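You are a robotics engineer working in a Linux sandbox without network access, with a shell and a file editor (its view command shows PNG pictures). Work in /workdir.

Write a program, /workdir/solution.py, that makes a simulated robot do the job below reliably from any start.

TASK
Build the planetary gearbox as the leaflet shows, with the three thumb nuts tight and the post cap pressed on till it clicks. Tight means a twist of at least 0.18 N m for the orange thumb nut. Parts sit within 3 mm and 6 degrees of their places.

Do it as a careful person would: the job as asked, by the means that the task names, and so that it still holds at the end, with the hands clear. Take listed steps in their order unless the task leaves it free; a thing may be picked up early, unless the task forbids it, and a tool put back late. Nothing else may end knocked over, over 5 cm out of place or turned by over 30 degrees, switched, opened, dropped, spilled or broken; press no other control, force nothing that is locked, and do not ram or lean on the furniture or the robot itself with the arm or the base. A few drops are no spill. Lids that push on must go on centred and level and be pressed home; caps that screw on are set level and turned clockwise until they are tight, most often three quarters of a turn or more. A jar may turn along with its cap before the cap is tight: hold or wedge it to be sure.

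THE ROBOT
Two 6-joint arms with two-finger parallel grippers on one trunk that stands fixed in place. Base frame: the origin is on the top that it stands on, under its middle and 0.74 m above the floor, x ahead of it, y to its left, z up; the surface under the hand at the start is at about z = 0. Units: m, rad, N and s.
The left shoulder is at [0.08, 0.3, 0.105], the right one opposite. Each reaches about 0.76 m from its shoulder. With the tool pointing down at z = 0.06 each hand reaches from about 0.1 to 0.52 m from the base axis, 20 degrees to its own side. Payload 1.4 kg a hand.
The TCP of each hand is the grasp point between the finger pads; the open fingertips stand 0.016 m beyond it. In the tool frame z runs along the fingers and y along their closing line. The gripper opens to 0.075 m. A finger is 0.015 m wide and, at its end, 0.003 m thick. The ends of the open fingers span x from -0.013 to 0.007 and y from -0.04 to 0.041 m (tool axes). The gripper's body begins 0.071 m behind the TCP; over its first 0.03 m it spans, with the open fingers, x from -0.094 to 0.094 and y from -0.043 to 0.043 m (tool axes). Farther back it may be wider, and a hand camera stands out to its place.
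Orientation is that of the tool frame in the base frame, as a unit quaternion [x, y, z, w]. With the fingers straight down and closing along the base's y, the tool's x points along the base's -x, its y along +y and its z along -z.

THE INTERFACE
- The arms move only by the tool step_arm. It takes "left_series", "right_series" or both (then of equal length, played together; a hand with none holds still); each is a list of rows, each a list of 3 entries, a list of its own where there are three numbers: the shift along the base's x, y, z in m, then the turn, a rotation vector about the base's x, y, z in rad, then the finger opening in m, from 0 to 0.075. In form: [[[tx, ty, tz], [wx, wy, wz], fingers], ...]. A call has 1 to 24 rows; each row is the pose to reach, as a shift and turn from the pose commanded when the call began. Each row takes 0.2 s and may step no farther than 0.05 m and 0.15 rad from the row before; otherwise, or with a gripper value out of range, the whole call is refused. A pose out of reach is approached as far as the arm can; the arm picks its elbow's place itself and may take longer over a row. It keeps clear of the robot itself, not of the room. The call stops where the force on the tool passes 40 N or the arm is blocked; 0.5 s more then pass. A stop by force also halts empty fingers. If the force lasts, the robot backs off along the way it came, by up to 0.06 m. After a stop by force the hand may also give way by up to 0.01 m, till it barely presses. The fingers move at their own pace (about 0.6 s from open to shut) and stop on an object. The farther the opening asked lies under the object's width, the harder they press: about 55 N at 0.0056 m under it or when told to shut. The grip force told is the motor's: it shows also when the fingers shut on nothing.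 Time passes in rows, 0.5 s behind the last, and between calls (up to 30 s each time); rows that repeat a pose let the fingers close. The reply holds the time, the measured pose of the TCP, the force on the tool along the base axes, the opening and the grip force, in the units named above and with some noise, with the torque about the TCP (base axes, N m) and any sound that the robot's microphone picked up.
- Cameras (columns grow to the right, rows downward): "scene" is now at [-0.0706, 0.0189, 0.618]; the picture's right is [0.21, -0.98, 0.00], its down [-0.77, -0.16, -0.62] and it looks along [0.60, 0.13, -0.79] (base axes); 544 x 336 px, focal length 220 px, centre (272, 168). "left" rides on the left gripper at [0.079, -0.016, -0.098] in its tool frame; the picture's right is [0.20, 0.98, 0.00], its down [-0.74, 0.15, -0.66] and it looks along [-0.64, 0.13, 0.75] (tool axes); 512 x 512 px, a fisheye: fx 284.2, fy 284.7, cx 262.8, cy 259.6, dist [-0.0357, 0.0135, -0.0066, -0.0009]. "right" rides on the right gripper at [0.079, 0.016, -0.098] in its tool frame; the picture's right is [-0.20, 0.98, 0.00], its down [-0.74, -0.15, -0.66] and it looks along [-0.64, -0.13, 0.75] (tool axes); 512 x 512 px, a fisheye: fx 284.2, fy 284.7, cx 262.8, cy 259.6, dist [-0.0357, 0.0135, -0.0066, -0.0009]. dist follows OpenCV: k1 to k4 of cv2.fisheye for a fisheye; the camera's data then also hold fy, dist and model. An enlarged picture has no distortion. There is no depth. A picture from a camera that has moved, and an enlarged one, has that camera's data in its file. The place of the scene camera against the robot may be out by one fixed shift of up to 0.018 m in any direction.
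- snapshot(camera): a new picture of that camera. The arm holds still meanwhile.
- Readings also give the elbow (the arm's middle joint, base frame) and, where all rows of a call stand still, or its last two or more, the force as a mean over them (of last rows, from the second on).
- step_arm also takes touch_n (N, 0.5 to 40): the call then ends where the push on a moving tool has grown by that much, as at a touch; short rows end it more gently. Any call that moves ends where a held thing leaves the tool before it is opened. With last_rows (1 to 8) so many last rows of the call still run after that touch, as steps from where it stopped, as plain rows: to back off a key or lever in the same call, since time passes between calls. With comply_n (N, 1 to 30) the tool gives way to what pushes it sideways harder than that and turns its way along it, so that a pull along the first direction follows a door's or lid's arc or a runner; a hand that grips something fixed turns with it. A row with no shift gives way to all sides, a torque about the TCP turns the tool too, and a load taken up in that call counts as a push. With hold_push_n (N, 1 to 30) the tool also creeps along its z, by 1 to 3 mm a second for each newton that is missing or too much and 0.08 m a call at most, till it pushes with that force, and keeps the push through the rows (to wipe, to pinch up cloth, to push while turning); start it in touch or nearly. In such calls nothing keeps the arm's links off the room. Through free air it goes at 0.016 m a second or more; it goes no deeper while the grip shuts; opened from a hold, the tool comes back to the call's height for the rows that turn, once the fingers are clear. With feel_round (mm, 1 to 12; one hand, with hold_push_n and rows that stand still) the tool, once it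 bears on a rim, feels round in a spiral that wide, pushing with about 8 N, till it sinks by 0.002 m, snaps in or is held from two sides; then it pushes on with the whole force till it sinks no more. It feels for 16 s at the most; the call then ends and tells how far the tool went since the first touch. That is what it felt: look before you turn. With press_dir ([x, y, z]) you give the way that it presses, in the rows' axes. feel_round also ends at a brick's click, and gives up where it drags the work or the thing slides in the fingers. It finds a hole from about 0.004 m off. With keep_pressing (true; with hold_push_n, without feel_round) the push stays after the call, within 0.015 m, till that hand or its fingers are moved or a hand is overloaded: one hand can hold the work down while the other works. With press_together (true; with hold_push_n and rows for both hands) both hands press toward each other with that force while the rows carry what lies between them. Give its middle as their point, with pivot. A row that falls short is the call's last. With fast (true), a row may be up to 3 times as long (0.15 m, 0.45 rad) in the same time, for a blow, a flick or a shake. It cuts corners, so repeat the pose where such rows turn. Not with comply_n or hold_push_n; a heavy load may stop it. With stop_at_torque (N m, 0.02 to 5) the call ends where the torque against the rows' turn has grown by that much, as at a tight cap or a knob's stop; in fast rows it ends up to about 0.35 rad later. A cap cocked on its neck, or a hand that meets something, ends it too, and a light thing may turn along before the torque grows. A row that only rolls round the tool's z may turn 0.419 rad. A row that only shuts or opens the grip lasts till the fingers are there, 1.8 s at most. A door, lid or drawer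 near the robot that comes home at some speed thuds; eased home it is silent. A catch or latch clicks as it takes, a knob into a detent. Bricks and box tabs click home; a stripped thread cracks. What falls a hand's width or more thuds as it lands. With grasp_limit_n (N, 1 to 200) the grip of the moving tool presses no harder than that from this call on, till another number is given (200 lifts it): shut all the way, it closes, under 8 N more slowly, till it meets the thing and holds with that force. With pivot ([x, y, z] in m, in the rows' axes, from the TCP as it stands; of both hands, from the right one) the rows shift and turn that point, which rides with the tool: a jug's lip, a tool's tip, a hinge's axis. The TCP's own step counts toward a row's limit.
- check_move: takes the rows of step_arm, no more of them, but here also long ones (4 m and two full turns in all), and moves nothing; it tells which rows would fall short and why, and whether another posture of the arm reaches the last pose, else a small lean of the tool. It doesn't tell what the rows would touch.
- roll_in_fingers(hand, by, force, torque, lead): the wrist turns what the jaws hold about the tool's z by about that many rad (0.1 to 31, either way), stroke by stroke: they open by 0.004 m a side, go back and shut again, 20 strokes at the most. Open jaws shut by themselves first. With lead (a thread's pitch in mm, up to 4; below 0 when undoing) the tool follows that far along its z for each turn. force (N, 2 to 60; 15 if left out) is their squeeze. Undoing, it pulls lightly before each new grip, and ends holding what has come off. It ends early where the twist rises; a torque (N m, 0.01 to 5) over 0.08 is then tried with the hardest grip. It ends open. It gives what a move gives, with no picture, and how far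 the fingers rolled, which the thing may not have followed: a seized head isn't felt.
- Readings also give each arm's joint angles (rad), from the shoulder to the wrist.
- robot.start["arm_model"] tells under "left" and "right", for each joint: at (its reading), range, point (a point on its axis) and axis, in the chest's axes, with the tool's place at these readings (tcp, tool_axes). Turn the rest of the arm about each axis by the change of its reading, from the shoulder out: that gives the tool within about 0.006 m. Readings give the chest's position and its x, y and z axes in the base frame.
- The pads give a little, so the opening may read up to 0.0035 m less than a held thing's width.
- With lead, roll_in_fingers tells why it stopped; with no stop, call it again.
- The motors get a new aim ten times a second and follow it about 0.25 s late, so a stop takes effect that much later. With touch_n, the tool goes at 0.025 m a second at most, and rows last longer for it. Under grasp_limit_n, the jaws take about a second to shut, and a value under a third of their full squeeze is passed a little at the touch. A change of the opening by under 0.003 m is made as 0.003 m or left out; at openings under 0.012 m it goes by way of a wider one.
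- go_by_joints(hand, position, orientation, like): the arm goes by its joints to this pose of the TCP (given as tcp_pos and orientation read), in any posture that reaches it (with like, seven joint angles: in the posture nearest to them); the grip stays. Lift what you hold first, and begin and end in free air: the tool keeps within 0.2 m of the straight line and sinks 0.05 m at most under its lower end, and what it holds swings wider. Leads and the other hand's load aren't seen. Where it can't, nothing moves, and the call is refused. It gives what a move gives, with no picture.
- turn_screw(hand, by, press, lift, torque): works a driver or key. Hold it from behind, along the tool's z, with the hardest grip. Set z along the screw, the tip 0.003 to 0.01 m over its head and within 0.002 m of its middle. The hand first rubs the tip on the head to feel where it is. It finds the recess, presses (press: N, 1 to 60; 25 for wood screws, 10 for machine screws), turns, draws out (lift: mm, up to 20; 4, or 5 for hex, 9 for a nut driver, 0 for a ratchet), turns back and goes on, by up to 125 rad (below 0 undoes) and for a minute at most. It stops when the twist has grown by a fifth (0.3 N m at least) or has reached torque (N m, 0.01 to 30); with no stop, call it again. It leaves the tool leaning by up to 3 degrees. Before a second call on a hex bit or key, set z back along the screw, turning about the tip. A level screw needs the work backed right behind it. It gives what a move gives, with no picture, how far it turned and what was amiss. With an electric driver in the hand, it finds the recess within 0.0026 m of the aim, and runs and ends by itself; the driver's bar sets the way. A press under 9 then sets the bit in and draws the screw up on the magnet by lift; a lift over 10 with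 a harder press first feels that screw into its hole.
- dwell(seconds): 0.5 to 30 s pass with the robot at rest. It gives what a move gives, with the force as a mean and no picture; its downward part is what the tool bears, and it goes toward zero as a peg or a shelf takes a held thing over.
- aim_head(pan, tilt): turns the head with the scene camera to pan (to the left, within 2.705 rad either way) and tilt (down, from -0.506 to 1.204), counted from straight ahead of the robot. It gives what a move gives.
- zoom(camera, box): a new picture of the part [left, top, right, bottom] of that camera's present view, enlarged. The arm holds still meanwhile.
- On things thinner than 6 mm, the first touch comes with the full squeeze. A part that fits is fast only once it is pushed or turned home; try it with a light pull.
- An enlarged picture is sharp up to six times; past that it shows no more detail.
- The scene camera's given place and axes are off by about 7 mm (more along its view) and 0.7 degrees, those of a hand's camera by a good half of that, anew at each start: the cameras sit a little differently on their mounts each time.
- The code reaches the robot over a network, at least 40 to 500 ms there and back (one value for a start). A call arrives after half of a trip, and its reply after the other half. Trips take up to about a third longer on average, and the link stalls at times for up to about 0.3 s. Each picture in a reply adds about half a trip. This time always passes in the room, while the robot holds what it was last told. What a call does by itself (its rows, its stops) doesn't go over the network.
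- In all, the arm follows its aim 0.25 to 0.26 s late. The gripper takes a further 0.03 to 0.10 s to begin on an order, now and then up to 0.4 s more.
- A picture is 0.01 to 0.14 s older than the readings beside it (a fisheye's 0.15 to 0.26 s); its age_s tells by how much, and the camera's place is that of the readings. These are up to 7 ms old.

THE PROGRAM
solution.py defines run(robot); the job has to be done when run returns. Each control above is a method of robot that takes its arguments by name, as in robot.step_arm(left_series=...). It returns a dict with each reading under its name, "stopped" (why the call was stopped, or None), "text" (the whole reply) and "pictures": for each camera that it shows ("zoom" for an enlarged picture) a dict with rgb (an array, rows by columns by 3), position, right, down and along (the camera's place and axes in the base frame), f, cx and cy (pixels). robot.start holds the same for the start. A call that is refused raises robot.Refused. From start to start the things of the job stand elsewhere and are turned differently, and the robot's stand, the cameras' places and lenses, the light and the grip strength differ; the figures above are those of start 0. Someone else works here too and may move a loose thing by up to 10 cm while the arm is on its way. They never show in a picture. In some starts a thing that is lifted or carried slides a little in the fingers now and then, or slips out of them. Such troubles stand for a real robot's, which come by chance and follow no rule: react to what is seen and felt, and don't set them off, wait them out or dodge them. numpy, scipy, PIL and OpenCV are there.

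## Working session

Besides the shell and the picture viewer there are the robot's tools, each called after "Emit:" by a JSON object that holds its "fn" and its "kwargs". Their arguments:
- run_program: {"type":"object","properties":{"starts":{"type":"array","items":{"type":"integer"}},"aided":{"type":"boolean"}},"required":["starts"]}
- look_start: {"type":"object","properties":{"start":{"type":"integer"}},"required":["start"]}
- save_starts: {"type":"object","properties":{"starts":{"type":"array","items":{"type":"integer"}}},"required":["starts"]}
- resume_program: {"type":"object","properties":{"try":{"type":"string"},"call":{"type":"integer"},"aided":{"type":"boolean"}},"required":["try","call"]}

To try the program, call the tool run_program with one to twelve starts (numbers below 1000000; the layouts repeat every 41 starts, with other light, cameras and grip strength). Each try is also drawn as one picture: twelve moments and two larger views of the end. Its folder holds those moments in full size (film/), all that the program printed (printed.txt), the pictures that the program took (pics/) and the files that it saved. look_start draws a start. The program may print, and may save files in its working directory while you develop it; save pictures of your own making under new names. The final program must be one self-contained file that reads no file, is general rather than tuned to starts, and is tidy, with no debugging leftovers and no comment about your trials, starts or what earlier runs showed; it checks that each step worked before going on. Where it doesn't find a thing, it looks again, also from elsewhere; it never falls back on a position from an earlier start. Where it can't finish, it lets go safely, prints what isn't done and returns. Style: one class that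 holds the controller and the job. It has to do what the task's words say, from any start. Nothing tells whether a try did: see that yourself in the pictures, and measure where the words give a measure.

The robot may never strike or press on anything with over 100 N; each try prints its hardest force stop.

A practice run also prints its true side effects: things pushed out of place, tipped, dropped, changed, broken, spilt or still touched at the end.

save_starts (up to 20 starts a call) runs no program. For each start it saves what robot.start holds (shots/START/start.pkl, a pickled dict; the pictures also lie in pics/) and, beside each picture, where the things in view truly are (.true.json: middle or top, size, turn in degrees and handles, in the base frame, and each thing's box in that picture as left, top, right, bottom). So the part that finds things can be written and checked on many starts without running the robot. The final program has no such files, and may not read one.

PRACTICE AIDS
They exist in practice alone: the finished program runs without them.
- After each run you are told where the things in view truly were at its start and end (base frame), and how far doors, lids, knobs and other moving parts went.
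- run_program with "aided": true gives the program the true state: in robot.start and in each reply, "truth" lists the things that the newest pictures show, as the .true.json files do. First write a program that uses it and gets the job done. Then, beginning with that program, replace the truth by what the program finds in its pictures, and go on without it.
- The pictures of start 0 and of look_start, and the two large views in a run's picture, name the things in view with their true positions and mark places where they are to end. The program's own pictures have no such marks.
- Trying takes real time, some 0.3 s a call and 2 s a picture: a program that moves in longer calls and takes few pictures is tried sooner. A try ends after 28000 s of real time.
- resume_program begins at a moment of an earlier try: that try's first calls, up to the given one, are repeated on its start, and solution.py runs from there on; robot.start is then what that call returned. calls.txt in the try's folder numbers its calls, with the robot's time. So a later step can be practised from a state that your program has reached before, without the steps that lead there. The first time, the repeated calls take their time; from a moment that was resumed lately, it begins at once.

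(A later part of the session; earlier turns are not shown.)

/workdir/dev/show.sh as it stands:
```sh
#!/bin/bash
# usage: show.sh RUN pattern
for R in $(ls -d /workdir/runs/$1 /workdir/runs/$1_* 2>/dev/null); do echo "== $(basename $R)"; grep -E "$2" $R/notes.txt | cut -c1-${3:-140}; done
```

```bash
cd /workdir; cat src/u_fix.py src/v_job.py src/c_parts.py
```

```text
    # ------------------------------------------------------------ the nuts

    def stroke_plan(self, nut):
        """The arm, the grip and the first and last heading of the longest clockwise stroke that there is at a nut."""
        land, best = relief(self.bodies(), nut[:3, 3], 0.2, MM), (0.3, None)
        headings = np.arange(72) * FULL / 36
        for arm, tilt in product(self.ready_arms(), TILTS[:5]):
            grip, first, roll = make_grip((0, 0), 0, 25.5, 5, 0, tilt), None, 0
            tools = [nut @ upright(0, 0, 0, heading) @ grip.tool for heading in headings[:36]]
            free = [self.strain(arm, tool, grip.width + STROKE_SLACK, land, 0.025, 3 * MM) < np.inf for tool in tools]
            for heading, tool, can in zip(headings, tools * 2, free * 2):
                if not can:
                    first = None
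                    continue
                if first is None or abs(self.posture(arm, tool)[5] - roll) > 1:
                    first = heading
                roll = self.posture(arm, tool)[5]
                merit = (heading - first) * (1 - 0.8 * tilt) * (0.8 if self.parked(arm) else 1)
                best = max(best, (merit, (arm, grip, heading, first)), key=lambda option: option[0])
        if best[1] is None:
            raise Setback('no hand can turn at the nut')
        return best[1]

    def wind(self, arm, nut, grip, first, last, pace=1.0):
        """Turn the hand about a nut's axis from one heading to another. Returns the twist that it then exerts."""
        def posture_at(share):
            return self.posture(arm, nut @ upright(0, 0, 0, first + share * (last - first)) @ grip.tool)

        return self.follow(arm, self.paced(arm, posture_at, pace))[arm.side + '_moment'][2]

    def grip_nut(self, arm, part, grip, heading, force):
        """Look where the nut is by now, and shut the fingers on it. Returns its pose at its seat."""
        self.rest()
        base, _ = self.measure_base(arm)
        nut = upright(*apply(base, part.seat[:3, 3])[:2], NUT_SEAT)
        for _ in range(2):
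            self.creep(arm, nut @ upright(0, 0, 0, heading) @ grip.tool, 0.7)
        self.note('at nut', difference(self.tool(arm), arm.goal))
        self.set_fingers(arm, 0.0, force)
        if abs(arm.width - grip.width) > 0.005:
            raise Setback('the nut is not on its stud')
        return nut

    def tighten(self, part):
        """Run a nut down its thread with a light grip, which slips at the seat, and make it tight with a firm one."""
        nut = upright(*part.pose[:2, 3], NUT_SEAT)
        arm, grip, first, last = self.stroke_plan(nut)
        self.note('stroke', arm.side, first, last, grip.cost)
        tool = nut @ upright(0, 0, 0, first) @ grip.tool
        self.travel(arm, self.posture(arm, raised(tool, 0.025)))
        self.set_fingers(arm, grip.width + STROKE_SLACK)
        self.glide(arm, tool)
        needed, twists, tight = FULL * THREAD / PITCH / (first - last), [], False
        while not tight:
            if len(twists) > 1.6 * needed + 2:
                raise Setback('the nut does not get tight')
            nut = self.grip_nut(arm, part, grip, first, LIGHT_GRIP)
            twists.append(self.wind(arm, nut, grip, first, last))
            self.note('turn', twists[-1], difference(self.tool(arm), arm.goal))
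            self.set_fingers(arm, grip.width + STROKE_SLACK)
            self.wind(arm, nut, grip, last, first)
            friction = np.clip(np.median(twists), 0, 0.12)
            if twists[-1] > friction + 0.08 or len(twists) > 1.05 * needed:
                tight = self.pull_tight(arm, part, grip, first, max(last, first - 0.9), friction + TIGHT_TWIST)
        self.glide(arm, raised(arm.goal, 0.04))

    def pull_tight(self, arm, part, grip, first, last, twist):
        """Turn a nut on in small steps with a firm grip. Tells whether the twist was reached."""
        nut, heading, reached = self.grip_nut(arm, part, grip, first, FULL_GRIP), first, 0
        while heading > last + 0.07 and reached < 2:
            felt = self.wind(arm, nut, grip, heading, heading - 0.07, 0.3)
            self.note('tight', felt, twist, difference(self.tool(arm), arm.goal))
            reached += felt > twist
            heading -= 0.07
        self.set_fingers(arm, grip.width + STROKE_SLACK)
        self.wind(arm, nut, grip, heading, first)
        return reached == 2

    # ------------------------------------------------------------ the job

    def hover_over(self, kind, seat):
        """Bring an open hand over a seat, as if to take a part from there. Returns the arm and the grip."""
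        options = [(strain + grip.cost + self.parked(arm), arm, grip) for arm in self.ready_arms()
                   for grip, (strain,) in zip(kind.grips, self.seat_strains(arm, kind, [self.base.pose @ seat]))]
        strain, arm, grip = min(options, key=lambda option: option[0])
        if strain == np.inf:
            raise Setback('no hand reaches the place of the %s' % kind.name)
        self.travel(arm, self.posture(arm, raised(self.base.pose @ seat @ grip.tool, CLEAR_HEIGHT - seat[2, 3])))
        return arm, grip

    def find_on_pin(self, kind, seat, entry):
        """Look from above for a part on its pin. Returns it, or None."""
        above = raised(self.base.pose @ seat, CLEAR_HEIGHT - seat[2, 3] + 0.02)
        near = [arm for arm in self.ready_arms() if apart(self.tool(arm), above) < kind.radius + 0.02]
        arm = near[0] if near else self.hover_over(kind, seat)[0]
        self.set_fingers(arm, OPEN)
        self.rest()
        base, others = self.measure_base(arm)[0], self.blockers(arm, self.threaded)
        best = (None, 0.3)
        for heights in (np.unique([0, kind.standoff]), np.arange(0, entry - seat[2, 3], 0.007)):
            view = self.view(arm, apply(base @ seat, (kind.height / 2 + np.mean(heights)) * UP),
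                             max(0.04, kind.radius + 0.015) + np.ptp(heights) / 3)
            for height in heights:
                trials = [base @ raised(seat, height) @ trial for trial in kind.trials]
                _, frame = slide(view, kind.model, trials, others, 0.004, np.array([UP, 0.2 * view.frame[:3, 0]]))
                fit = fit_pose([view], kind.model, frame, (0.0004, 0.0004, 0.004, 0.01, 0.01, 0.1), others, (5, 3, 2, 2))
                best = max(best, fit, key=lambda option: option[1])
            if best[1] > 0.45:
                break
        frame, confirmed = best
        self.note('on pin', kind.name, view, base @ seat if frame is None else frame, confirmed, others, None if frame is None else difference(frame, base @ seat))
        return None if frame is None else SimpleNamespace(kind=kind, pose=frame, seat=inverse(base) @ frame, in_hand=None)

    def fetch(self, kind, seat):
        """Pick up a part so that it can go to its seat. Returns the arm and the part's pose on the base."""
        for _ in range(4):
            if not self.search(lambda: any(part.kind is kind for part in self.loose), self.lost_at):
                raise Failure('the %s is not to be found' % kind.name)
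            part = min((part for part in self.loose if part.kind is kind), key=lambda part: apart(part.pose, self.base.pose))
            arm, grip, goal = self.plan_move(part, self.base.pose @ seat)
            if arm.tint is None:
                self.prepare(arm)
                continue
            self.pick(arm, part, grip)
            if goal[2, 3] > MM:
                return arm, inverse(self.base.pose) @ goal
            self.put_down(arm, goal)
        raise Setback('the %s could not be taken in a good grip' % kind.name)

    def press_home(self, part, seat):
        """Take hold of a part that hangs on its pin, and bring it down."""
        seat = copy_like(part.kind, seat, part.seat)
        arm, grip = self.hover_over(part.kind, seat)
        self.take_hold(arm, part, grip, RELEASE_SLACK + 0.002)
        self.threaded = None
        goal = self.base.pose @ seat @ inverse(part.in_hand)
        self.glide(arm, raised(goal, self.height_over(arm, goal) + 0.002), 0.15)
        self.work_down(arm, goal)
        self.let_go(arm, arm.width + 0.0015, CLEAR_HEIGHT - seat[2, 3] - part.kind.standoff)

    def back_off(self):
        """After a setback: draw the working hand up, and stand what it holds on the table."""
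        for arm in self.ready_arms():
            if self.parked(arm):
                continue
            if arm.held is None and arm.opening == 0:
                self.set_fingers(arm, min(arm.width + RELEASE_SLACK, OPEN))
            near = self.base is not None and apart(self.tool(arm), self.base.pose) < 0.18
            with suppress(Setback):
                self.glide(arm, raised(self.tool(arm), max(0.01, (0.135 if near else 0.07) - self.tool(arm)[2, 3])))
            if arm.held is not None:
                spots = [spot for spot in self.free_spots(arm.held, 40) if self.strain(
                    arm, spot @ inverse(arm.held.in_hand), arm.width + 0.009,
                    relief(self.bodies() + self.fixtures(), spot[:3, 3], 0.2, MM), PICK_LIFT, 2 * MM) < 1.5]
                if not spots:
                    raise Setback('there is no place to put the %s down' % arm.held.kind.name)
                self.put_down(arm, spots[0])
            self.set_fingers(arm, OPEN)
            self.rest()
            self.look_round(arm, self.tool(arm)[:3, 3] * (1, 1, 0), 0.2)

    def mount(self, name, place, height, entry):
        """One step of the leaflet, until the part is seen at its seat and is fast where it has to be."""
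        kind, seat, entry = self.kinds[name], upright(*np.multiply(place, MM), height * MM), entry * MM
        self.spoilt, self.clicks = [], 0
        upset = touched = tightened = False
        for _ in range(24):
            try:
                if upset:
                    self.back_off()
                    upset = False
                if touched and (self.threaded is not None or self.lacking(kind) > 0):
                    self.threaded = self.find_on_pin(kind, seat, entry)
                part, touched = self.threaded, self.threaded is not None
                rise = np.inf if part is None else part.seat[2, 3] - seat[2, 3] - 2 * MM
                if part is None:
                    arm, goal = self.fetch(kind, seat)
                    touched = True
                    self.insert(arm, goal, entry)
                    self.let_go(arm, arm.width + 0.0015, CLEAR_HEIGHT - seat[2, 3] - kind.standoff)
                elif rise > kind.standoff or (name == 'cap' and not self.clicks):
                    self.press_home(part, seat)
                elif name == 'nut' and (rise > 0 or not tightened):
                    self.tighten(part)
                    tightened = True
                else:
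                    self.mounted.append(part)
                    self.threaded = self.lost_at = None
                    return
            except Setback as setback:
                print(setback)
                self.note('SETBACK', setback)
                upset = True
        raise Failure('the %s could not be mounted' % name)

    def survey(self):
        self.find_mat()
        self.prepare(self.arms['left'])
        self.search(lambda: all(self.lacking(kind) <= 0 for kind in self.kinds.values()))
        if self.base is None:
            raise Failure('the base is not to be found')

    def build(self):
        """The whole job. The hands end parked, and what is not done is printed."""
        try:
            if self.base is None:
                self.survey()
            for step in STEPS[len(self.mounted):]:
                self.mount(*step)
            print('The gearbox is built.')
        except (Setback, Failure) as failure:
            print('Stopped because %s. Not done: %s.' % (failure, ', '.join(step[0] for step in STEPS[len(self.mounted):])))
            with suppress(Setback):
                self.back_off()
        for arm in self.ready_arms():
            with suppress(Setback):
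                self.park(arm)


# ---------------------------------------------------------------- the parts of the kit (mm, standing upright)

THIRDS = np.radians([90, 210, 330])
STUDS, PINS = polar(62.2, THIRDS), polar(30.1, THIRDS + np.pi)
POST_TOP, STUD_TOP, PIN_TOP = 89.0, 78.0, 30.7


def rod(radius, bottom, top, chamfer=0.0, at=(0, 0)):
    tip = [(radius, top - chamfer), (radius - chamfer, top)] if chamfer else [(radius, top)]
    return turned([(radius, bottom), *tip], at, 24 if radius < 6 else 48 if radius < 20 else 96)


def gear(flank, bevelled, phase=0.0):
    middle, end = toothed(12, flank, phase), toothed(12, bevelled, phase)
    return stacked([(end, 0), (middle, 1.6), (middle, 12.4), (end, 14)])


def part_shapes():
    """The solids and the holes of each kind of part."""
    gaps = toothed(36, [(43.5, 2.9), (45.2, 2.35), (48.0, 1.25)])
    wide_gaps = toothed(36, [(43.7, 3.15), (45.2, 2.9), (48.0, 1.8)])
    lobes = [toothed(14, [(12.15 - less, 2.3), (12.55 - less, 1.7), (12.9 - less, 0.6)]) for less in (0, 0.6)]
    return {
        'base': ([prism(boxed(-70.2, 70.2, -58.2, 76.2, 7.5), 0, 10), rod(4.8, 10, POST_TOP, 1.6),
                  *[rod(2.75, 10, STUD_TOP, 0.85, at) for at in STUDS]], []),
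        'bearing': ([turned([(14.4, 0), (15, 0.6), (15, 8.4), (14.4, 9), (12.3, 9), (12.29, 8.7), (8.06, 8.7),
                             (8.05, 9)])], [rod(5.1, 0, 9)]),
        'carrier': ([prism(spoked(3, 14, 8, 8, 30.1, -np.pi / 2), 0, 7.5),
                     *[rod(4, 7.5, PIN_TOP, 1.6, at) for at in PINS]], [rod(5.2, 0, 7.5)]),
        'ring': ([rod(56.2, 17.3, 30.7, 0.6), *[rod(8.45, 0, 48, 0.6, at) for at in STUDS]],
                 [stacked([(gaps, 17.3), (gaps, 29.3), (wide_gaps, 30.7)]),
                  *[rod(3.35, 0, 48, 0, at) for at in STUDS]]),
        'planet': ([gear([(12.35, 1.86), (14.5, 1.98), (16.97, 0.74)], [(11.85, 0.92), (14.5, 0.48), (15.75, 0.21)]),
                    rod(9, 14, 27, 0.63)], [turned([(4.3, 0), (4.3, 26.4), (4.9, 27)])]),
        'sun': ([gear([(12, 1.57), (13.9, 2.06), (16.85, 0.73)], [(11.5, 0.8), (13.9, 0.5), (15.7, 0.2)], np.pi / 12),
                 rod(11.5, 14, 41, 0.7), prism(boxed(-8, 8, -8, 8), 41, 50)], [rod(5.1, 0, 50)]),
        'cover': ([prism(spoked(3, 21, 8, 9.5, 62.2, np.pi / 2), 0, 8)],
                  [rod(12.25, 0, 8), *[rod(3.45, 0, 8, 0, at) for at in STUDS]]),
        'nut': ([rod(6, 0, 5.5), stacked([(lobes[0], 5.5), (lobes[0], 15.2), (lobes[1], 15.8)]), rod(4.35, 15.79, 15.81)],
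                [rod(3.3, 0, 15.81)]),
        'crank': ([prism(spoked(1, 15.5, 7, 7.5, 35), 0, 10), rod(7.5, 10, 36, 2, (35, 0))],
                  [prism(boxed(-8.45, 8.45, -8.45, 8.45), 0, 10)]),
        'cap': ([turned([(9.6, 0), (10, 0.4), (10, 9.2), (9.5, 10.15), (10, 11.1), (10, 13.5), (8.5, 15)])], []),
    }


# ---------------------------------------------------------------- the gripper (mm, tool frame)

def finger_shape(grown=0.0):
    """The finger on the side of +y, its pad at y = 0."""
    sections = [(-71, -94, 4, 25), (-57, -94, 4, 25), (-45, -61, 3.3, 21), (-28, -41.5, 2.4, 14),
                (-14, -29.5, 1.6, 8.3), (0, -18, 0.9, 5.7), (15.5 + grown, -4.5, 0, 3)]
    return stacked([(boxed(back - grown, 7 + grown, inner - grown, outer + grown), z)
                    for z, back, inner, outer in sections])


def hull_points(model, fine, coarse):
    return np.concatenate([thinned(model.points, fine), thinned(model.skin, coarse)])


def make_gripper():
    """Points on a finger and on the rest of the hand, and both fingers a little enlarged, as they block the view."""
    finger = make_model([finger_shape()], cell=1.0)
    body = make_model([prism(boxed(-94, 8, -44, 44), -92, -63), prism(boxed(-15, 80, -24, 24), -128, -114),
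                       prism(boxed(73, 107, -33, 33), -131, -96)], cell=2.0)
    grown = finger_shape(2.0)
    return SimpleNamespace(
        finger=hull_points(finger, 2.5 * MM, 6 * MM), body=hull_points(body, 7 * MM, 9 * MM),
        blockers=[make_model([loft], cell=1.0) for loft in (grown, grown[:, ::-1] * [1, -1, 1])])


def hand_points(gripper, opening):
    finger = gripper.finger + (0, opening / 2, 0)
    return np.concatenate([finger, finger * [1, -1, 1], gripper.body])
```

Emit:
{"fn": "run_program", "kwargs": {"starts": [87,82,83,85,88,97], "aided": true}}

```text
start 87: the program ran to its end; ended at 1478 s after 880 calls; force stops 0; side effects: none; picture: runs/031_start87/film.png
truly, at the start (base frame, m): gearbox base middle [0.31, 0.195, 0.045], turned -98.0 degrees; sealed bearing middle [0.291, 0.45, 0.005], turned 103.0 degrees; planet carrier middle [0.169, 0.268, 0.016], turned -108.0 degrees; ring gear middle [0.411, 0.421, 0.024], turned 86.0 degrees; planet gear middle [0.307, 0.54, 0.014], turned -11.0 degrees; planet gear middle [0.245, 0.394, 0.014], turned 166.0 degrees; planet gear middle [0.121, 0.505, 0.014], turned -114.0 degrees; sun gear middle [0.467, 0.211, 0.025], turned 153.0 degrees; three-armed cover middle [0.388, -0.064, 0.004], turned 157.0 degrees; hand crank middle [0.267, 0.019, 0.018], turned 103.0 degrees; orange thumb nut middle [0.26, -0.042, 0.008], turned -13.0 degrees; orange thumb nut middle [0.078, 0.158, 0.008], turned -107.0 degrees; orange thumb nut middle [0.452, 0.126, 0.008], turned 13.0 degrees; post cap middle [0.435, 0.296, 0.008], turned 36.0 degrees; yellow fuse middle [0.395, -0.248, 0.017], turned -90.0 degrees; radio module middle [0.445, -0.248, 0.024], turned -90.0 degrees
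truly, at the end (base frame, m): gearbox base middle [0.31, 0.195, 0.045], turned -98.0 degrees; planet carrier middle [0.293, 0.197, 0.035], turned -97.0 degrees; ring gear middle [0.298, 0.203, 0.034], turned 22.0 degrees; planet gear middle [0.307, 0.54, 0.014], turned -11.0 degrees; planet gear middle [0.271, 0.199, 0.041], turned 107.0 degrees; planet gear middle [0.312, 0.168, 0.04], turned 146.0 degrees; sun gear middle [0.467, 0.211, 0.025], turned 153.0 degrees; three-armed cover middle [0.388, -0.064, 0.004], turned 157.0 degrees; hand crank middle [0.267, 0.019, 0.018], turned 103.0 degrees; orange thumb nut middle [0.26, -0.042, 0.008], turned -13.0 degrees; orange thumb nut middle [0.078, 0.158, 0.008], turned -107.0 degrees; orange thumb nut middle [0.452, 0.126, 0.008], turned 13.0 degrees; post cap middle [0.435, 0.296, 0.008], turned 36.0 degrees; terminal plug middle [0.345, -0.248, 0.019], turned -90.0 degrees; fan cover middle [0.41, -0.418, 0.034], turned -90.0 degrees
the planet is not where it was
the planet is not where it was
the planet is not where it was
the planet is not where it was
the planet is not where it was
the planet is not where it was
the planet is not where it was
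the planet is not where it was
the planet is not where it was
the planet is not where it was
the planet is not where it was
the planet is not where it was
the planet is not where it was
the planet is not where it was
the planet is not where it was
the planet is not where it was
the planet is not where it was
the planet is not where it was
the planet is not where it was
the planet is not where it was
the planet is not where it was
the planet is not where it was
the planet is not where it was
the planet is not where it was
the planet is not where it was
Stopped because the planet could not be mounted. Not done: planet, sun, cover, nut, nut, nut, crank, cap.

start 82: the program ran to its end; ended at 14 s after 8 calls; force stops 0; side effects: none; picture: runs/031_start82/film.png
truly, at the start (base frame, m): gearbox base middle [0.408, 0.011, 0.045], turned -179.0 degrees; sealed bearing middle [0.22, 0.308, 0.005], turned -121.0 degrees; planet carrier middle [0.286, 0.167, 0.016], turned -156.0 degrees; ring gear middle [0.396, 0.404, 0.024], turned 6.0 degrees; planet gear middle [0.433, 0.251, 0.014], turned 36.0 degrees; planet gear middle [0.074, 0.157, 0.014], turned 63.0 degrees; planet gear middle [0.247, 0.473, 0.014], turned -177.0 degrees; sun gear middle [0.15, -0.02, 0.025], turned -165.0 degrees; three-armed cover middle [0.331, -0.175, 0.004], turned -172.0 degrees; hand crank middle [0.343, 0.282, 0.018], turned 84.0 degrees; orange thumb nut middle [0.207, 0.027, 0.008], turned -112.0 degrees; orange thumb nut middle [0.114, -0.171, 0.008], turned 164.0 degrees; orange thumb nut middle [0.185, 0.083, 0.008], turned 62.0 degrees; post cap middle [0.374, 0.212, 0.008], turned 122.0 degrees; driver module middle [0.395, -0.283, 0.019], turned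 -90.0 degrees; yellow fuse middle [0.395, -0.348, 0.017], turned -90.0 degrees
truly, at the end (base frame, m): gearbox base middle [0.408, 0.011, 0.045], turned -179.0 degrees; sealed bearing middle [0.22, 0.308, 0.005], turned -121.0 degrees; planet carrier middle [0.286, 0.167, 0.016], turned -156.0 degrees; ring gear middle [0.396, 0.404, 0.024], turned 6.0 degrees; planet gear middle [0.433, 0.251, 0.014], turned 36.0 degrees; planet gear middle [0.074, 0.157, 0.014], turned 63.0 degrees; planet gear middle [0.247, 0.473, 0.014], turned -177.0 degrees; sun gear middle [0.15, -0.02, 0.025], turned -165.0 degrees; three-armed cover middle [0.331, -0.175, 0.004], turned -172.0 degrees; hand crank middle [0.343, 0.282, 0.018], turned 84.0 degrees; orange thumb nut middle [0.207, 0.027, 0.008], turned -112.0 degrees; orange thumb nut middle [0.114, -0.171, 0.008], turned 164.0 degrees; orange thumb nut middle [0.185, 0.083, 0.008], turned 62.0 degrees; post cap middle [0.374, 0.212, 0.008], turned 122.0 degrees
Stopped because the cutting mat is not to be seen. Not done: bearing, carrier, ring, planet, planet, planet, sun, cover, nut, nut, nut, crank, cap.

start 83: the program ran to its end; ended at 909 s after 552 calls; force stops 2, the hardest at 67 N; side effects: none; picture: runs/031_start83/film.png
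truly, at the start (base frame, m): gearbox base middle [0.266, 0.024, 0.045], turned 168.0 degrees; sealed bearing middle [0.208, 0.347, 0.005], turned -136.0 degrees; planet carrier middle [0.201, 0.201, 0.016], turned 66.0 degrees; ring gear middle [0.354, 0.207, 0.024], turned 3.0 degrees; planet gear middle [0.097, 0.098, 0.014], turned 11.0 degrees; planet gear middle [0.125, -0.096, 0.014], turned 31.0 degrees; planet gear middle [0.399, 0.08, 0.014], turned -149.0 degrees; sun gear middle [0.11, 0.193, 0.025], turned -157.0 degrees; three-armed cover middle [0.382, -0.223, 0.004], turned -167.0 degrees; hand crank middle [0.236, -0.144, 0.018], turned 48.0 degrees; orange thumb nut middle [0.388, -0.066, 0.008], turned 102.0 degrees; orange thumb nut middle [0.113, -0.025, 0.008], turned 80.0 degrees; orange thumb nut middle [0.135, -0.232, 0.008], turned 38.0 degrees; post cap middle [0.274, 0.356, 0.008], turned -174.0 degrees; driver module middle [0.395, -0.383, 0.019], turned -90.0 degrees; driver module middle [0.345, -0.383, 0.019], turned -90.0 degrees
truly, at the end (base frame, m): gearbox base middle [0.183, 0.12, 0.045], turned 86.0 degrees; sealed bearing middle [0.192, 0.119, 0.024], turned 134.0 degrees; planet carrier middle [0.147, 0.248, 0.016], turned 142.0 degrees; ring gear middle [0.366, 0.339, 0.024], turned -4.0 degrees; planet gear middle [0.097, 0.098, 0.014], turned 11.0 degrees; planet gear middle [0.125, -0.096, 0.014], turned 31.0 degrees; planet gear middle [0.399, 0.08, 0.014], turned -149.0 degrees; sun gear middle [0.108, 0.197, 0.025], turned -147.0 degrees; three-armed cover middle [0.382, -0.223, 0.004], turned -167.0 degrees; hand crank middle [0.236, -0.144, 0.018], turned 48.0 degrees; orange thumb nut middle [0.388, -0.066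, 0.008], turned 102.0 degrees; orange thumb nut middle [0.113, -0.025, 0.008], turned 80.0 degrees; orange thumb nut middle [0.135, -0.232, 0.008], turned 38.0 degrees; post cap middle [0.274, 0.356, 0.008], turned -174.0 degrees; driver module middle [0.345, -0.383, 0.019], turned -90.0 degrees; driver module middle [0.395, -0.383, 0.019], turned -90.0 degrees
the bearing does not go onto its pin
left arm: stopped in row 5 (left hand): the force on the tool passed its limit at 54 N (the readings are from after the stop); the commanded pose is now the measured one
left arm: stopped in row 5 (left hand): the force on the tool passed its limit at 67 N (the readings are from after the stop); the commanded pose is now the measured one
the bearing is not where it was
Stopped because the bearing is not to be found. Not done: bearing, carrier, ring, planet, planet, planet, sun, cover, nut, nut, nut, crank, cap.

start 85: the program ran to its end; ended at 989 s after 739 calls; force stops 0; side effects: none; picture: runs/031_start85/film.png
truly, at the start (base frame, m): gearbox base middle [0.304, 0.328, 0.045], turned -89.0 degrees; sealed bearing middle [0.388, 0.489, 0.005], turned -154.0 degrees; planet carrier middle [0.277, 0.483, 0.016], turned 105.0 degrees; ring gear middle [0.411, 0.602, 0.024], turned -76.0 degrees; planet gear middle [0.152, 0.345, 0.014], turned -170.0 degrees; planet gear middle [0.161, 0.473, 0.014], turned 142.0 degrees; planet gear middle [0.089, 0.583, 0.014], turned 54.0 degrees; sun gear middle [0.248, 0.178, 0.025], turned 180.0 degrees; three-armed cover middle [0.375, 0.083, 0.004], turned -11.0 degrees; hand crank middle [0.422, 0.2, 0.018], turned -30.0 degrees; orange thumb nut middle [0.194, 0.031, 0.008], turned 143.0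 degrees; orange thumb nut middle [0.214, 0.101, 0.008], turned 160.0 degrees; orange thumb nut middle [0.44, 0.272, 0.008], turned -133.0 degrees; post cap middle [-0.004, 0.421, 0.008], turned -171.0 degrees; fan cover middle [0.41, -0.318, 0.034], turned -90.0 degrees; controller base middle [0.26, -0.318, 0.025], turned -90.0 degrees
truly, at the end (base frame, m): gearbox base middle [0.304, 0.328, 0.045], turned -89.0 degrees; planet carrier middle [0.298, 0.321, 0.035], turned 26.0 degrees; ring gear middle [0.303, 0.328, 0.034], turned -90.0 degrees; planet gear middle [0.265, 0.33, 0.041], turned 39.0 degrees; planet gear middle [0.308, 0.301, 0.041], turned 99.0 degrees; planet gear middle [0.312, 0.352, 0.04], turned 35.0 degrees; sun gear middle [0.248, 0.178, 0.025], turned 180.0 degrees; three-armed cover middle [0.375, 0.083, 0.004], turned -11.0 degrees; hand crank middle [0.422, 0.2, 0.018], turned -30.0 degrees; orange thumb nut middle [0.194, 0.031, 0.008], turned 143.0 degrees; orange thumb nut middle [0.214, 0.101, 0.008], turned 160.0 degrees; orange thumb nut middle [0.44, 0.272, 0.008], turned -133.0 degrees; post cap middle [-0.004, 0.421, 0.008], turned -171.0 degrees; fan cover middle [0.41, -0.318, 0.034], turned -90.0 degrees; leaflet middle [0.604, -0.318, 0.133], turned -90.0 degrees
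the carrier slipped out of the fingers
Stopped because the planet is not to be found. Not done: planet, sun, cover, nut, nut, nut, crank, cap.

start 88: the program ran to its end; ended at 703 s after 474 calls; force stops 24, the hardest at 76 N; side effects: gb base is still touched; gb bearing is still touched; picture: runs/031_start88/film.png
truly, at the start (base frame, m): gearbox base middle [0.294, 0.044, 0.045], turned -76.0 degrees; sealed bearing middle [0.155, 0.215, 0.005], turned -125.0 degrees; planet carrier middle [0.148, 0.005, 0.016], turned -105.0 degrees; ring gear middle [0.389, 0.27, 0.024], turned 88.0 degrees; planet gear middle [0.162, 0.127, 0.014], turned 82.0 degrees; planet gear middle [0.285, 0.318, 0.014], turned 77.0 degrees; planet gear middle [0.258, 0.237, 0.014], turned -27.0 degrees; sun gear middle [0.175, -0.102, 0.025], turned 158.0 degrees; three-armed cover middle [0.362, -0.215, 0.004], turned 43.0 degrees; hand crank middle [0.16, -0.194, 0.018], turned 158.0 degrees; orange thumb nut middle [0.155, -0.324, 0.008], turned 100.0 degrees; orange thumb nut middle [0.436, -0.053, 0.008], turned 125.0 degrees; orange thumb nut middle [0.244, -0.095, 0.008], turned 93.0 degrees; post cap middle [0.331, -0.087, 0.008], turned 28.0 degrees; driver module middle [0.395, -0.383, 0.019], turned -90.0 degrees; driver module middle [0.345, -0.383, 0.019], turned -90.0 degrees
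truly, at the end (base frame, m): gearbox base middle [0.326, 0.311, 0.396], turned 62.0 degrees; sealed bearing middle [0.332, 0.304, 0.4], turned -109.0 degrees; planet carrier middle [0.148, 0.005, 0.016], turned -105.0 degrees; ring gear middle [0.435, 0.278, 0.024], turned 83.0 degrees; planet gear middle [0.111, 0.123, 0.014], turned 95.0 degrees; planet gear middle [0.285, 0.318, 0.014], turned 77.0 degrees; planet gear middle [0.317, 0.244, 0.014], turned -19.0 degrees; sun gear middle [0.175, -0.102, 0.025], turned 158.0 degrees; three-armed cover middle [0.362, -0.215, 0.004], turned 43.0 degrees; hand crank middle [0.16, -0.194, 0.018], turned 158.0 degrees; orange thumb nut middle [0.155, -0.324, 0.008], turned 100.0 degrees; orange thumb nut middle [0.436, -0.053, 0.008], turned 125.0 degrees; orange thumb nut middle [0.244, -0.095, 0.008], turned 93.0 degrees; post cap middle [0.331, -0.087, 0.008], turned 28.0 degrees; driver module middle [0.345, -0.383, 0.019], turned -90.0 degrees; driver module middle [0.395, -0.383, 0.019], turned -90.0 degrees
(left hand): the force on the tool passed its limit at 63 N (the readings are from after the stop); the commanded pose is now the measured one
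left arm: stopped in row 7 (left hand): the force on the tool passed its limit at 61 N (the readings are from after the stop); the commanded pose is now the measured one
left arm: stopped in row 6 (left hand): the force on the tool passed its limit at 46 N (the readings are from after the stop); the commanded pose is now the measured one
left arm: stopped in row 7 (left hand): the force on the tool passed its limit at 59 N (the readings are from after the stop); the commanded pose is now the measured one
left arm: stopped in row 7 (left hand): the force on the tool passed its limit at 70 N (the readings are from after the stop); the commanded pose is now the measured one
left arm: stopped in row 7 (left hand): the force on the tool passed its limit at 60 N (the readings are from after the stop); the commanded pose is now the measured one
left arm: stopped in row 7 (left hand): the force on the tool passed its limit at 54 N (the readings are from after the stop); the commanded pose is now the measured one
left arm: stopped in row 7 (left hand): the force on the tool passed its limit at 66 N (the readings are from after the stop); the commanded pose is now the measured one
left arm: stopped in row 7 (left hand): the force on the tool passed its limit at 64 N (the readings are from after the stop); the commanded pose is now the measured one
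left arm: stopped in row 7 (left hand): the force on the tool passed its limit at 52 N (the readings are from after the stop); the commanded pose is now the measured one
left arm: stopped in row 7 (left hand): the force on the tool passed its limit at 50 N (the readings are from after the stop); the commanded pose is now the measured one
left arm: stopped in row 8 (left hand): the force on the tool passed its limit at 52 N (the readings are from after the stop); the commanded pose is now the measured one
left arm: stopped in row 7 (left hand): the force on the tool passed its limit at 64 N (the readings are from after the stop); the commanded pose is now the measured one
left arm: stopped in row 7 (left hand): the force on the tool passed its limit at 76 N (the readings are from after the stop); the commanded pose is now the measured one
Stopped because the bearing could not be mounted. Not done: bearing, carrier, ring, planet, planet, planet, sun, cover, nut, nut, nut, crank, cap.

start 97: the program ran to its end; ended at 5708 s after 3173 calls; force stops 0; side effects: none; picture: runs/031_start97/film.png
truly, at the start (base frame, m): gearbox base middle [0.333, 0.185, 0.045], turned -86.0 degrees; sealed bearing middle [0.145, 0.185, 0.005], turned 172.0 degrees; planet carrier middle [0.268, 0.473, 0.016], turned 155.0 degrees; ring gear middle [0.452, 0.421, 0.024], turned -84.0 degrees; planet gear middle [0.295, 0.31, 0.014], turned -72.0 degrees; planet gear middle [0.161, 0.279, 0.014], turned 171.0 degrees; planet gear middle [0.303, 0.384, 0.014], turned 109.0 degrees; sun gear middle [0.242, 0.068, 0.025], turned -146.0 degrees; three-armed cover middle [0.151, -0.079, 0.004], turned -161.0 degrees; hand crank middle [0.313, 0.002, 0.018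], turned -10.0 degrees; orange thumb nut middle [0.412, 0.04, 0.008], turned 17.0 degrees; orange thumb nut middle [0.477, 0.034, 0.008], turned 34.0 degrees; orange thumb nut middle [0.282, -0.049, 0.008], turned -8.0 degrees; post cap middle [0.494, 0.207, 0.008], turned -132.0 degrees; terminal plug middle [0.395, -0.298, 0.019], turned -90.0 degrees; yellow fuse middle [0.445, -0.298, 0.017], turned -90.0 degrees
truly, at the end (base frame, m): gearbox base middle [0.333, 0.186, 0.045], turned -88.0 degrees; sealed bearing middle [0.324, 0.186, 0.015], turned 146.0 degrees; planet carrier middle [0.327, 0.193, 0.035], turned 153.0 degrees; ring gear middle [0.331, 0.186, 0.034], turned -88.0 degrees; planet gear middle [0.294, 0.185, 0.041], turned -87.0 degrees; planet gear middle [0.338, 0.213, 0.041], turned -178.0 degrees; planet gear middle [0.34, 0.161, 0.041], turned 34.0 degrees; sun gear middle [0.324, 0.186, 0.052], turned -87.0 degrees; three-armed cover middle [0.339, 0.187, 0.062], turned -88.0 degrees; hand crank middle [0.325, 0.171, 0.086], turned -87.0 degrees; orange thumb nut middle [0.386, 0.188, 0.074], turned 55.0 degrees; orange thumb nut middle [0.291, 0.238, 0.074], turned -2.0 degrees; orange thumb nut middle [0.295, 0.131, 0.074], turned 14.0 degrees; post cap middle [0.324, 0.186, 0.087], turned -40.0 degrees; plug-in relay middle [0.345, -0.298, 0.019], turned -90.0 degrees; terminal plug middle [0.395, -0.298, 0.019], turned -90.0 degrees
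the planet is not where it was
the planet is not where it was
the planet is not where it was
the planet is not where it was
the planet is not where it was
the planet is not where it was
the sun does not go onto its pin
the nut does not go onto its pin
the nut does not go onto its pin
the nut does not go onto its pin
the nut does not go onto its pin
left arm: a pose was out of reach
there is no room for the fingers at the crank
there is no room for the fingers at the crank
Stopped because the cap could not be mounted. Not done: cap.
```

```bash
cd /workdir; dev/show.sh 031_start97 'CHECK|SETBACK|jam|on pin|plan' 150 | head -150
```

```text
== 031_start97
48 examine planet  (299.6 384.6 0.0 y19.5 t0.0) 0.6263  0.3727
49 examine planet  (291.7 310.9 0.0 y18.4 t0.0) 0.6165  0.3874
51 examine planet  (157.5 279.3 0.0 y21.3 t0.0) 0.5882  0.3756
69 CHECKPOINT bearing t= 121 real 102.1 cpu 7.344
201 plan bearing left 0.3726 (321.7 184.1 10.0 y-25.8 t0.0)
263 on pin bearing  (320.8 183.6 9.8 y-86.1 t0.0) 0.731  [-0.1 -0.4 -0.4|-0.0 0.0 -0.2]
263 CHECKPOINT carrier t= 280.4 real 271.4 cpu 9.753
265 plan carrier left 0.4859 (320.9 184.0 19.0 y34.0 t0.0)
316 on pin carrier  (321.0 183.5 19.7 y-86.8 t0.1) 0.787  [0.0 -0.3 0.4|0.1 -0.0 -0.8]
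316 CHECKPOINT ring t= 381.5 real 379.9 cpu 11.45
319 plan ring left 0.4148 (321.0 183.8 10.0 y34.0 t0.0)
349 jam 0.06693
362 jam 0.06759
375 jam 0.06645
422 on pin ring  (322.2 185.3 10.4 y-85.8 t0.0) 0.6808  [0.3 0.5 0.3|-0.0 -0.0 0.0]
422 CHECKPOINT planet t= 643.2 real 720.9 cpu 15.72
438 plan planet left 0.2523 (291.8 182.5 26.5 y4.2 t0.0)
441 examine planet  (291.0 310.0 0.0 y18.2 t0.0) 0.6098  0.4065
449 at pick planet [-0.1 -0.3 -0.2|0.1 -0.1 -0.1]
450 width planet -0.0009
455 held planet  (290.8 183.5 108.9 y4.1 t0.5) 0.6396  [-0.9 -0.3 0.5|-0.2 0.2 0.1]
461 held planet  (290.8 183.8 64.8 y5.7 t0.2) 0.6653  [-0.0 -0.0 0.1|-0.0 -0.1 -0.1]
473 jam 0.01378
479 held planet  (289.7 182.1 65.4 y5.4 t0.1) 0.6689  [-0.1 0.0 0.1|0.0 0.1 0.0]
502 on pin planet  (291.5 181.8 27.0 y-62.2 t0.2) 0.5205  [0.1 -0.8 0.5|-0.0 -0.2 23.5]
502 CHECKPOINT planet t= 798.7 real 933.2 cpu 19.86
578 plan planet left 0.9433 (338.4 159.9 26.5 y-115.8 t0.0)
583 SETBACK the planet is not where it was
590 plan planet left 0.175 (338.4 159.9 26.5 y-55.8 t0.0)
594 examine planet  (299.5 384.3 0.0 y19.4 t0.0) 0.6122  0.5016
602 at pick planet [-0.1 0.3 -1.1|-0.0 0.0 -0.1]
603 width planet -0.0017
608 held planet  (335.5 161.3 108.2 y-55.6 t0.2) 0.6293  [-1.4 0.5 0.5|-0.2 0.1 0.2]
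614 held planet  (338.9 158.0 65.8 y-59.2 t0.7) 0.6649  [-0.2 0.1 0.2|0.0 0.0 0.3]
621 jam 0.02145
627 held planet  (338.2 159.9 64.4 y-58.9 t0.5) 0.6369  [0.0 -0.0 -0.0|-0.0 -0.0 1.1]
634 jam 0.02165
640 held planet  (338.9 158.5 66.4 y-57.6 t0.5) 0.6416  [0.0 -0.0 -0.1|-0.0 0.0 1.3]
662 on pin planet  (338.5 160.4 27.7 y-84.1 t0.1) 0.6075  [0.1 0.4 1.1|0.0 -0.0 1.7]
662 CHECKPOINT planet t= 1029 real 1250 cpu 24.57
666 examine planet  (592.3 286.3 0.0 y26.1 t0.0) 0.2026  0.03908
670 examine planet  (157.7 277.8 0.0 y21.1 t0.0) 0.6539  0.4561
747 plan planet left 0.8474 (334.6 211.9 26.5 y34.3 t0.0)
755 SETBACK the planet is not where it was
763 examine planet  (157.2 279.6 0.0 y21.2 t0.0) 0.5387  0.3895
839 plan planet left 0.8797 (334.6 211.9 26.5 y34.3 t0.0)
846 SETBACK the planet is not where it was
858 examine planet  (156.5 280.1 0.0 y21.3 t0.0) 0.5765  0.3655
929 plan planet left 0.8915 (334.6 211.9 26.5 y34.3 t0.0)
934 SETBACK the planet is not where it was
956 examine planet  (158.2 277.8 0.0 y21.0 t0.0) 0.6398  0.4481
1033 plan planet left 0.8463 (334.6 211.9 26.5 y34.3 t0.0)
1040 SETBACK the planet is not where it was
1048 examine planet  (156.9 279.7 0.0 y21.3 t0.0) 0.5926  0.4219
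1122 plan planet left 0.88 (334.6 211.9 26.5 y34.3 t0.0)
1129 SETBACK the planet is not where it was
1147 examine planet  (157.8 279.5 -0.0 y21.2 t0.0) 0.5608  0.3946
1223 plan planet left 0.875 (334.6 211.9 26.5 y34.3 t0.0)
1227 examine planet  (157.6 280.5 0.0 y21.1 t0.0) 0.5369  0.4504
1236 at pick planet [-0.2 -0.1 0.2|0.0 -0.3 -0.1]
1237 width planet -0.0017
1243 held planet  (331.2 212.1 109.5 y34.8 t0.7) 0.6406  [-0.6 -0.7 0.4|-0.5 0.1 0.7]
1249 held planet  (332.6 210.9 63.9 y30.1 t0.0) 0.6201  [-0.1 -0.0 0.2|0.0 -0.0 0.3]
1270 on pin planet  (333.2 212.6 27.6 y-58.9 t0.1) 0.5727  [-0.7 0.6 0.9|-0.0 -0.1 26.9]
1270 CHECKPOINT sun t= 1460 real 1690 cpu 39.14
1271 plan sun left 0.2024 (320.8 184.9 26.5 y94.2 t0.0)
1301 jam 0.06251
1314 jam 0.0625
1327 jam 0.06227
1340 jam 0.06241
1364 jam 0.01392
1365 SETBACK the sun does not go onto its pin
1407 plan sun left 0.3525 (321.5 183.9 26.5 y94.1 t0.0)
1458 on pin sun  (321.1 183.7 26.9 y-86.5 t0.1) 0.6644  [-0.3 0.0 0.4|-0.0 -0.1 -0.6]
1458 CHECKPOINT cover t= 1897 real 2407 cpu 47.33
1485 plan cover left 0.4435 (321.5 183.7 58.0 y154.1 t0.0)
1532 on pin cover  (321.4 184.5 57.9 y-86.4 t0.1) 0.8122  [0.1 -0.1 -0.1|0.0 0.0 -0.5]
1532 CHECKPOINT nut t= 2003 real 2566 cpu 49.13
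1532 plan nut left 0.1881 (383.4 189.2 66.0 y4.1 t0.0)
1562 jam 0.01143
1575 jam 0.01144
1588 jam 0.01172
1601 jam 0.01206
1614 jam 0.0115
1615 SETBACK the nut does not go onto its pin
1632 plan nut left 0.2992 (383.2 188.2 66.0 y109.1 t0.0)
1662 jam 0.01163
1675 jam 0.01186
1688 jam 0.01202
1701 jam 0.01138
1714 jam 0.01179
1715 SETBACK the nut does not go onto its pin
1735 plan nut left 0.3681 (383.2 188.9 66.0 y-10.9 t0.0)
1765 jam 0.01135
1778 jam 0.01179
1791 jam 0.01171
1804 jam 0.01163
1817 jam 0.01162
1818 SETBACK the nut does not go onto its pin
1836 plan nut left 0.4115 (383.3 189.5 66.0 y-10.8 t0.0)
1866 jam 0.01192
1879 jam 0.01189
1892 jam 0.01186
1905 jam 0.01167
1918 jam 0.01144
1919 SETBACK the nut does not go onto its pin
1938 plan nut left 0.4412 (383.2 189.5 66.0 y79.1 t0.0)
1969 jam 0.01162
1982 jam 0.01183
2004 on pin nut  (382.4 188.3 72.4 y-75.4 t0.1) 0.7452  [-0.1 0.1 6.3|-0.0 0.0 10.5]
2112 SETBACK left arm: a pose was out of reach
2119 on pin nut  (383.4 189.4 66.1 y-66.1 t0.1) 0.709  [0.1 -0.3 0.2|0.1 0.0 20.4]
2166 on pin nut  (382.9 188.0 66.0 y-73.5 t0.1) 0.7322  [0.5 -0.0 0.1|0.0 0.1 13.3]
2166 CHECKPOINT nut t= 3795 real 5708 cpu 77.68
2173 plan nut left 0.553 (286.2 236.6 66.0 y-11.8 t0.0)
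2212 on pin nut  (287.3 237.6 72.3 y-87.3 t0.1) 0.756  [-0.1 -0.3 6.2|-0.0 -0.1 -0.4]
2341 on pin nut  (287.4 239.0 66.2 y-80.0 t0.1) 0.7259  [0.2 0.0 0.1|-0.0 0.0 7.3]
2341 CHECKPOINT nut t= 4191 real 6450 cpu 81.99
2341 plan nut left 0.2031 (292.3 131.3 66.0 y62.7 t0.0)
2372 jam 0.01162
2385 jam 0.01187
2398 jam 0.01182
2411 jam 0.01173
2433 on pin nut  (292.7 131.5 72.2 y-69.0 t0.2) 0.7333  [-0.3 -0.1 6.0|-0.1 -0.1 18.5]
2551 on pin nut  (291.5 132.0 66.2 y-89.3 t0.1) 0.7503  [0.1 -0.1 0.2|0.0 0.0 -1.5]
2551 CHECKPOINT crank t= 4780 real 7775 cpu 87.31
2551 plan crank left 0.4951 (320.4 187.2 67.5 y-87.8 t0.0)
2592 on pin crank  (320.4 185.9 72.8 y-87.0 t0.0) 0.3535  [-0.2 -0.1 4.9|-0.0 0.1 0.9]
2593 SETBACK there is no room for the fingers at the crank
2600 on pin crank  (320.6 185.8 72.8 y-88.2 t0.1) 0.3847  [-0.5 -0.5 5.2|0.1 -0.1 -0.6]
2601 SETBACK there is no room for the fingers at the crank
2608 on pin crank  (321.1 186.4 69.4 y-89.1 t0.1) 0.3923  [-0.3 -0.4 1.8|0.1 -0.1 -1.5]
2608 CHECKPOINT cap t= 4890 real 8046 cpu 92.05
2609 plan cap left 0.5553 (321.4 186.8 76.5 y107.4 t0.0)
2653 on pin cap  (320.7 186.7 79.3 y-87.0 t0.1) 0.6908  [-0.1 -0.1 2.8|0.1 -0.1 0.5]
2676 on pin cap  (321.0 186.5 79.3 y-87.7 t0.1) 0.6821  [-0.1 0.0 2.6|0.1 -0.0 -0.1]
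2699 on pin cap  (321.0 186.5 79.2 y-87.7 t0.1) 0.6633  [-0.0 -0.2 2.5|0.1 -0.1 0.1]
2722 on pin cap  (320.5 185.9 79.3 y-87.7 t0.1) 0.6798  [-0.1 -0.0 2.7|0.1 -0.0 0.1]
2745 on pin cap  (320.9 186.4 79.0 y-88.0 t0.1) 0.6965  [0.0 -0.1 2.5|0.0 -0.0 -0.3]
2767 on pin cap  (321.0 186.4 79.2 y-87.6 t0.1) 0.6768  [-0.1 0.0 2.6|0.1 -0.1 0.2]
2789 on pin cap  (321.1 186.9 79.0 y-88.1 t0.1) 0.6699  [-0.0 -0.2 2.4|0.1 -0.1 -0.4]
2811 on pin cap  (321.2 186.6 79.0 y-87.7 t0.1) 0.6554  [0.0 -0.2 2.4|0.1 -0.1 0.1]
2833 on pin cap  (320.7 186.1 79.4 y-87.8 t0.2) 0.6715  [-0.1 -0.0 2.7|0.1 -0.1 0.1]
2856 on pin cap  (320.9 186.3 79.2 y-87.8 t0.2) 0.6485  [-0.0 -0.1 2.4|0.1 -0.1 0.1]
2878 on pin cap  (321.1 186.9 78.9 y-88.1 t0.2) 0.678  [-0.0 -0.2 2.5|0.1 -0.1 -0.3]
2901 on pin cap  (321.1 186.5 78.8 y-87.9 t0.2) 0.6662  [0.1 -0.2 2.3|0.1 -0.1 -0.1]
2923 on pin cap  (321.2 186.8 79.4 y-87.9 t0.2) 0.6532  [-0.1 0.0 2.6|0.1 -0.1 -0.2]
2946 on pin cap  (320.6 186.0 79.2 y-87.8 t0.1) 0.666  [-0.1 -0.0 2.5|0.1 -0.1 -0.0]
2969 on pin cap  (321.2 186.9 79.2 y-88.1 t0.2) 0.6734  [-0.1 -0.2 2.5|0.1 -0.1 -0.3]
```

View /workdir/runs/031_start97/film.png

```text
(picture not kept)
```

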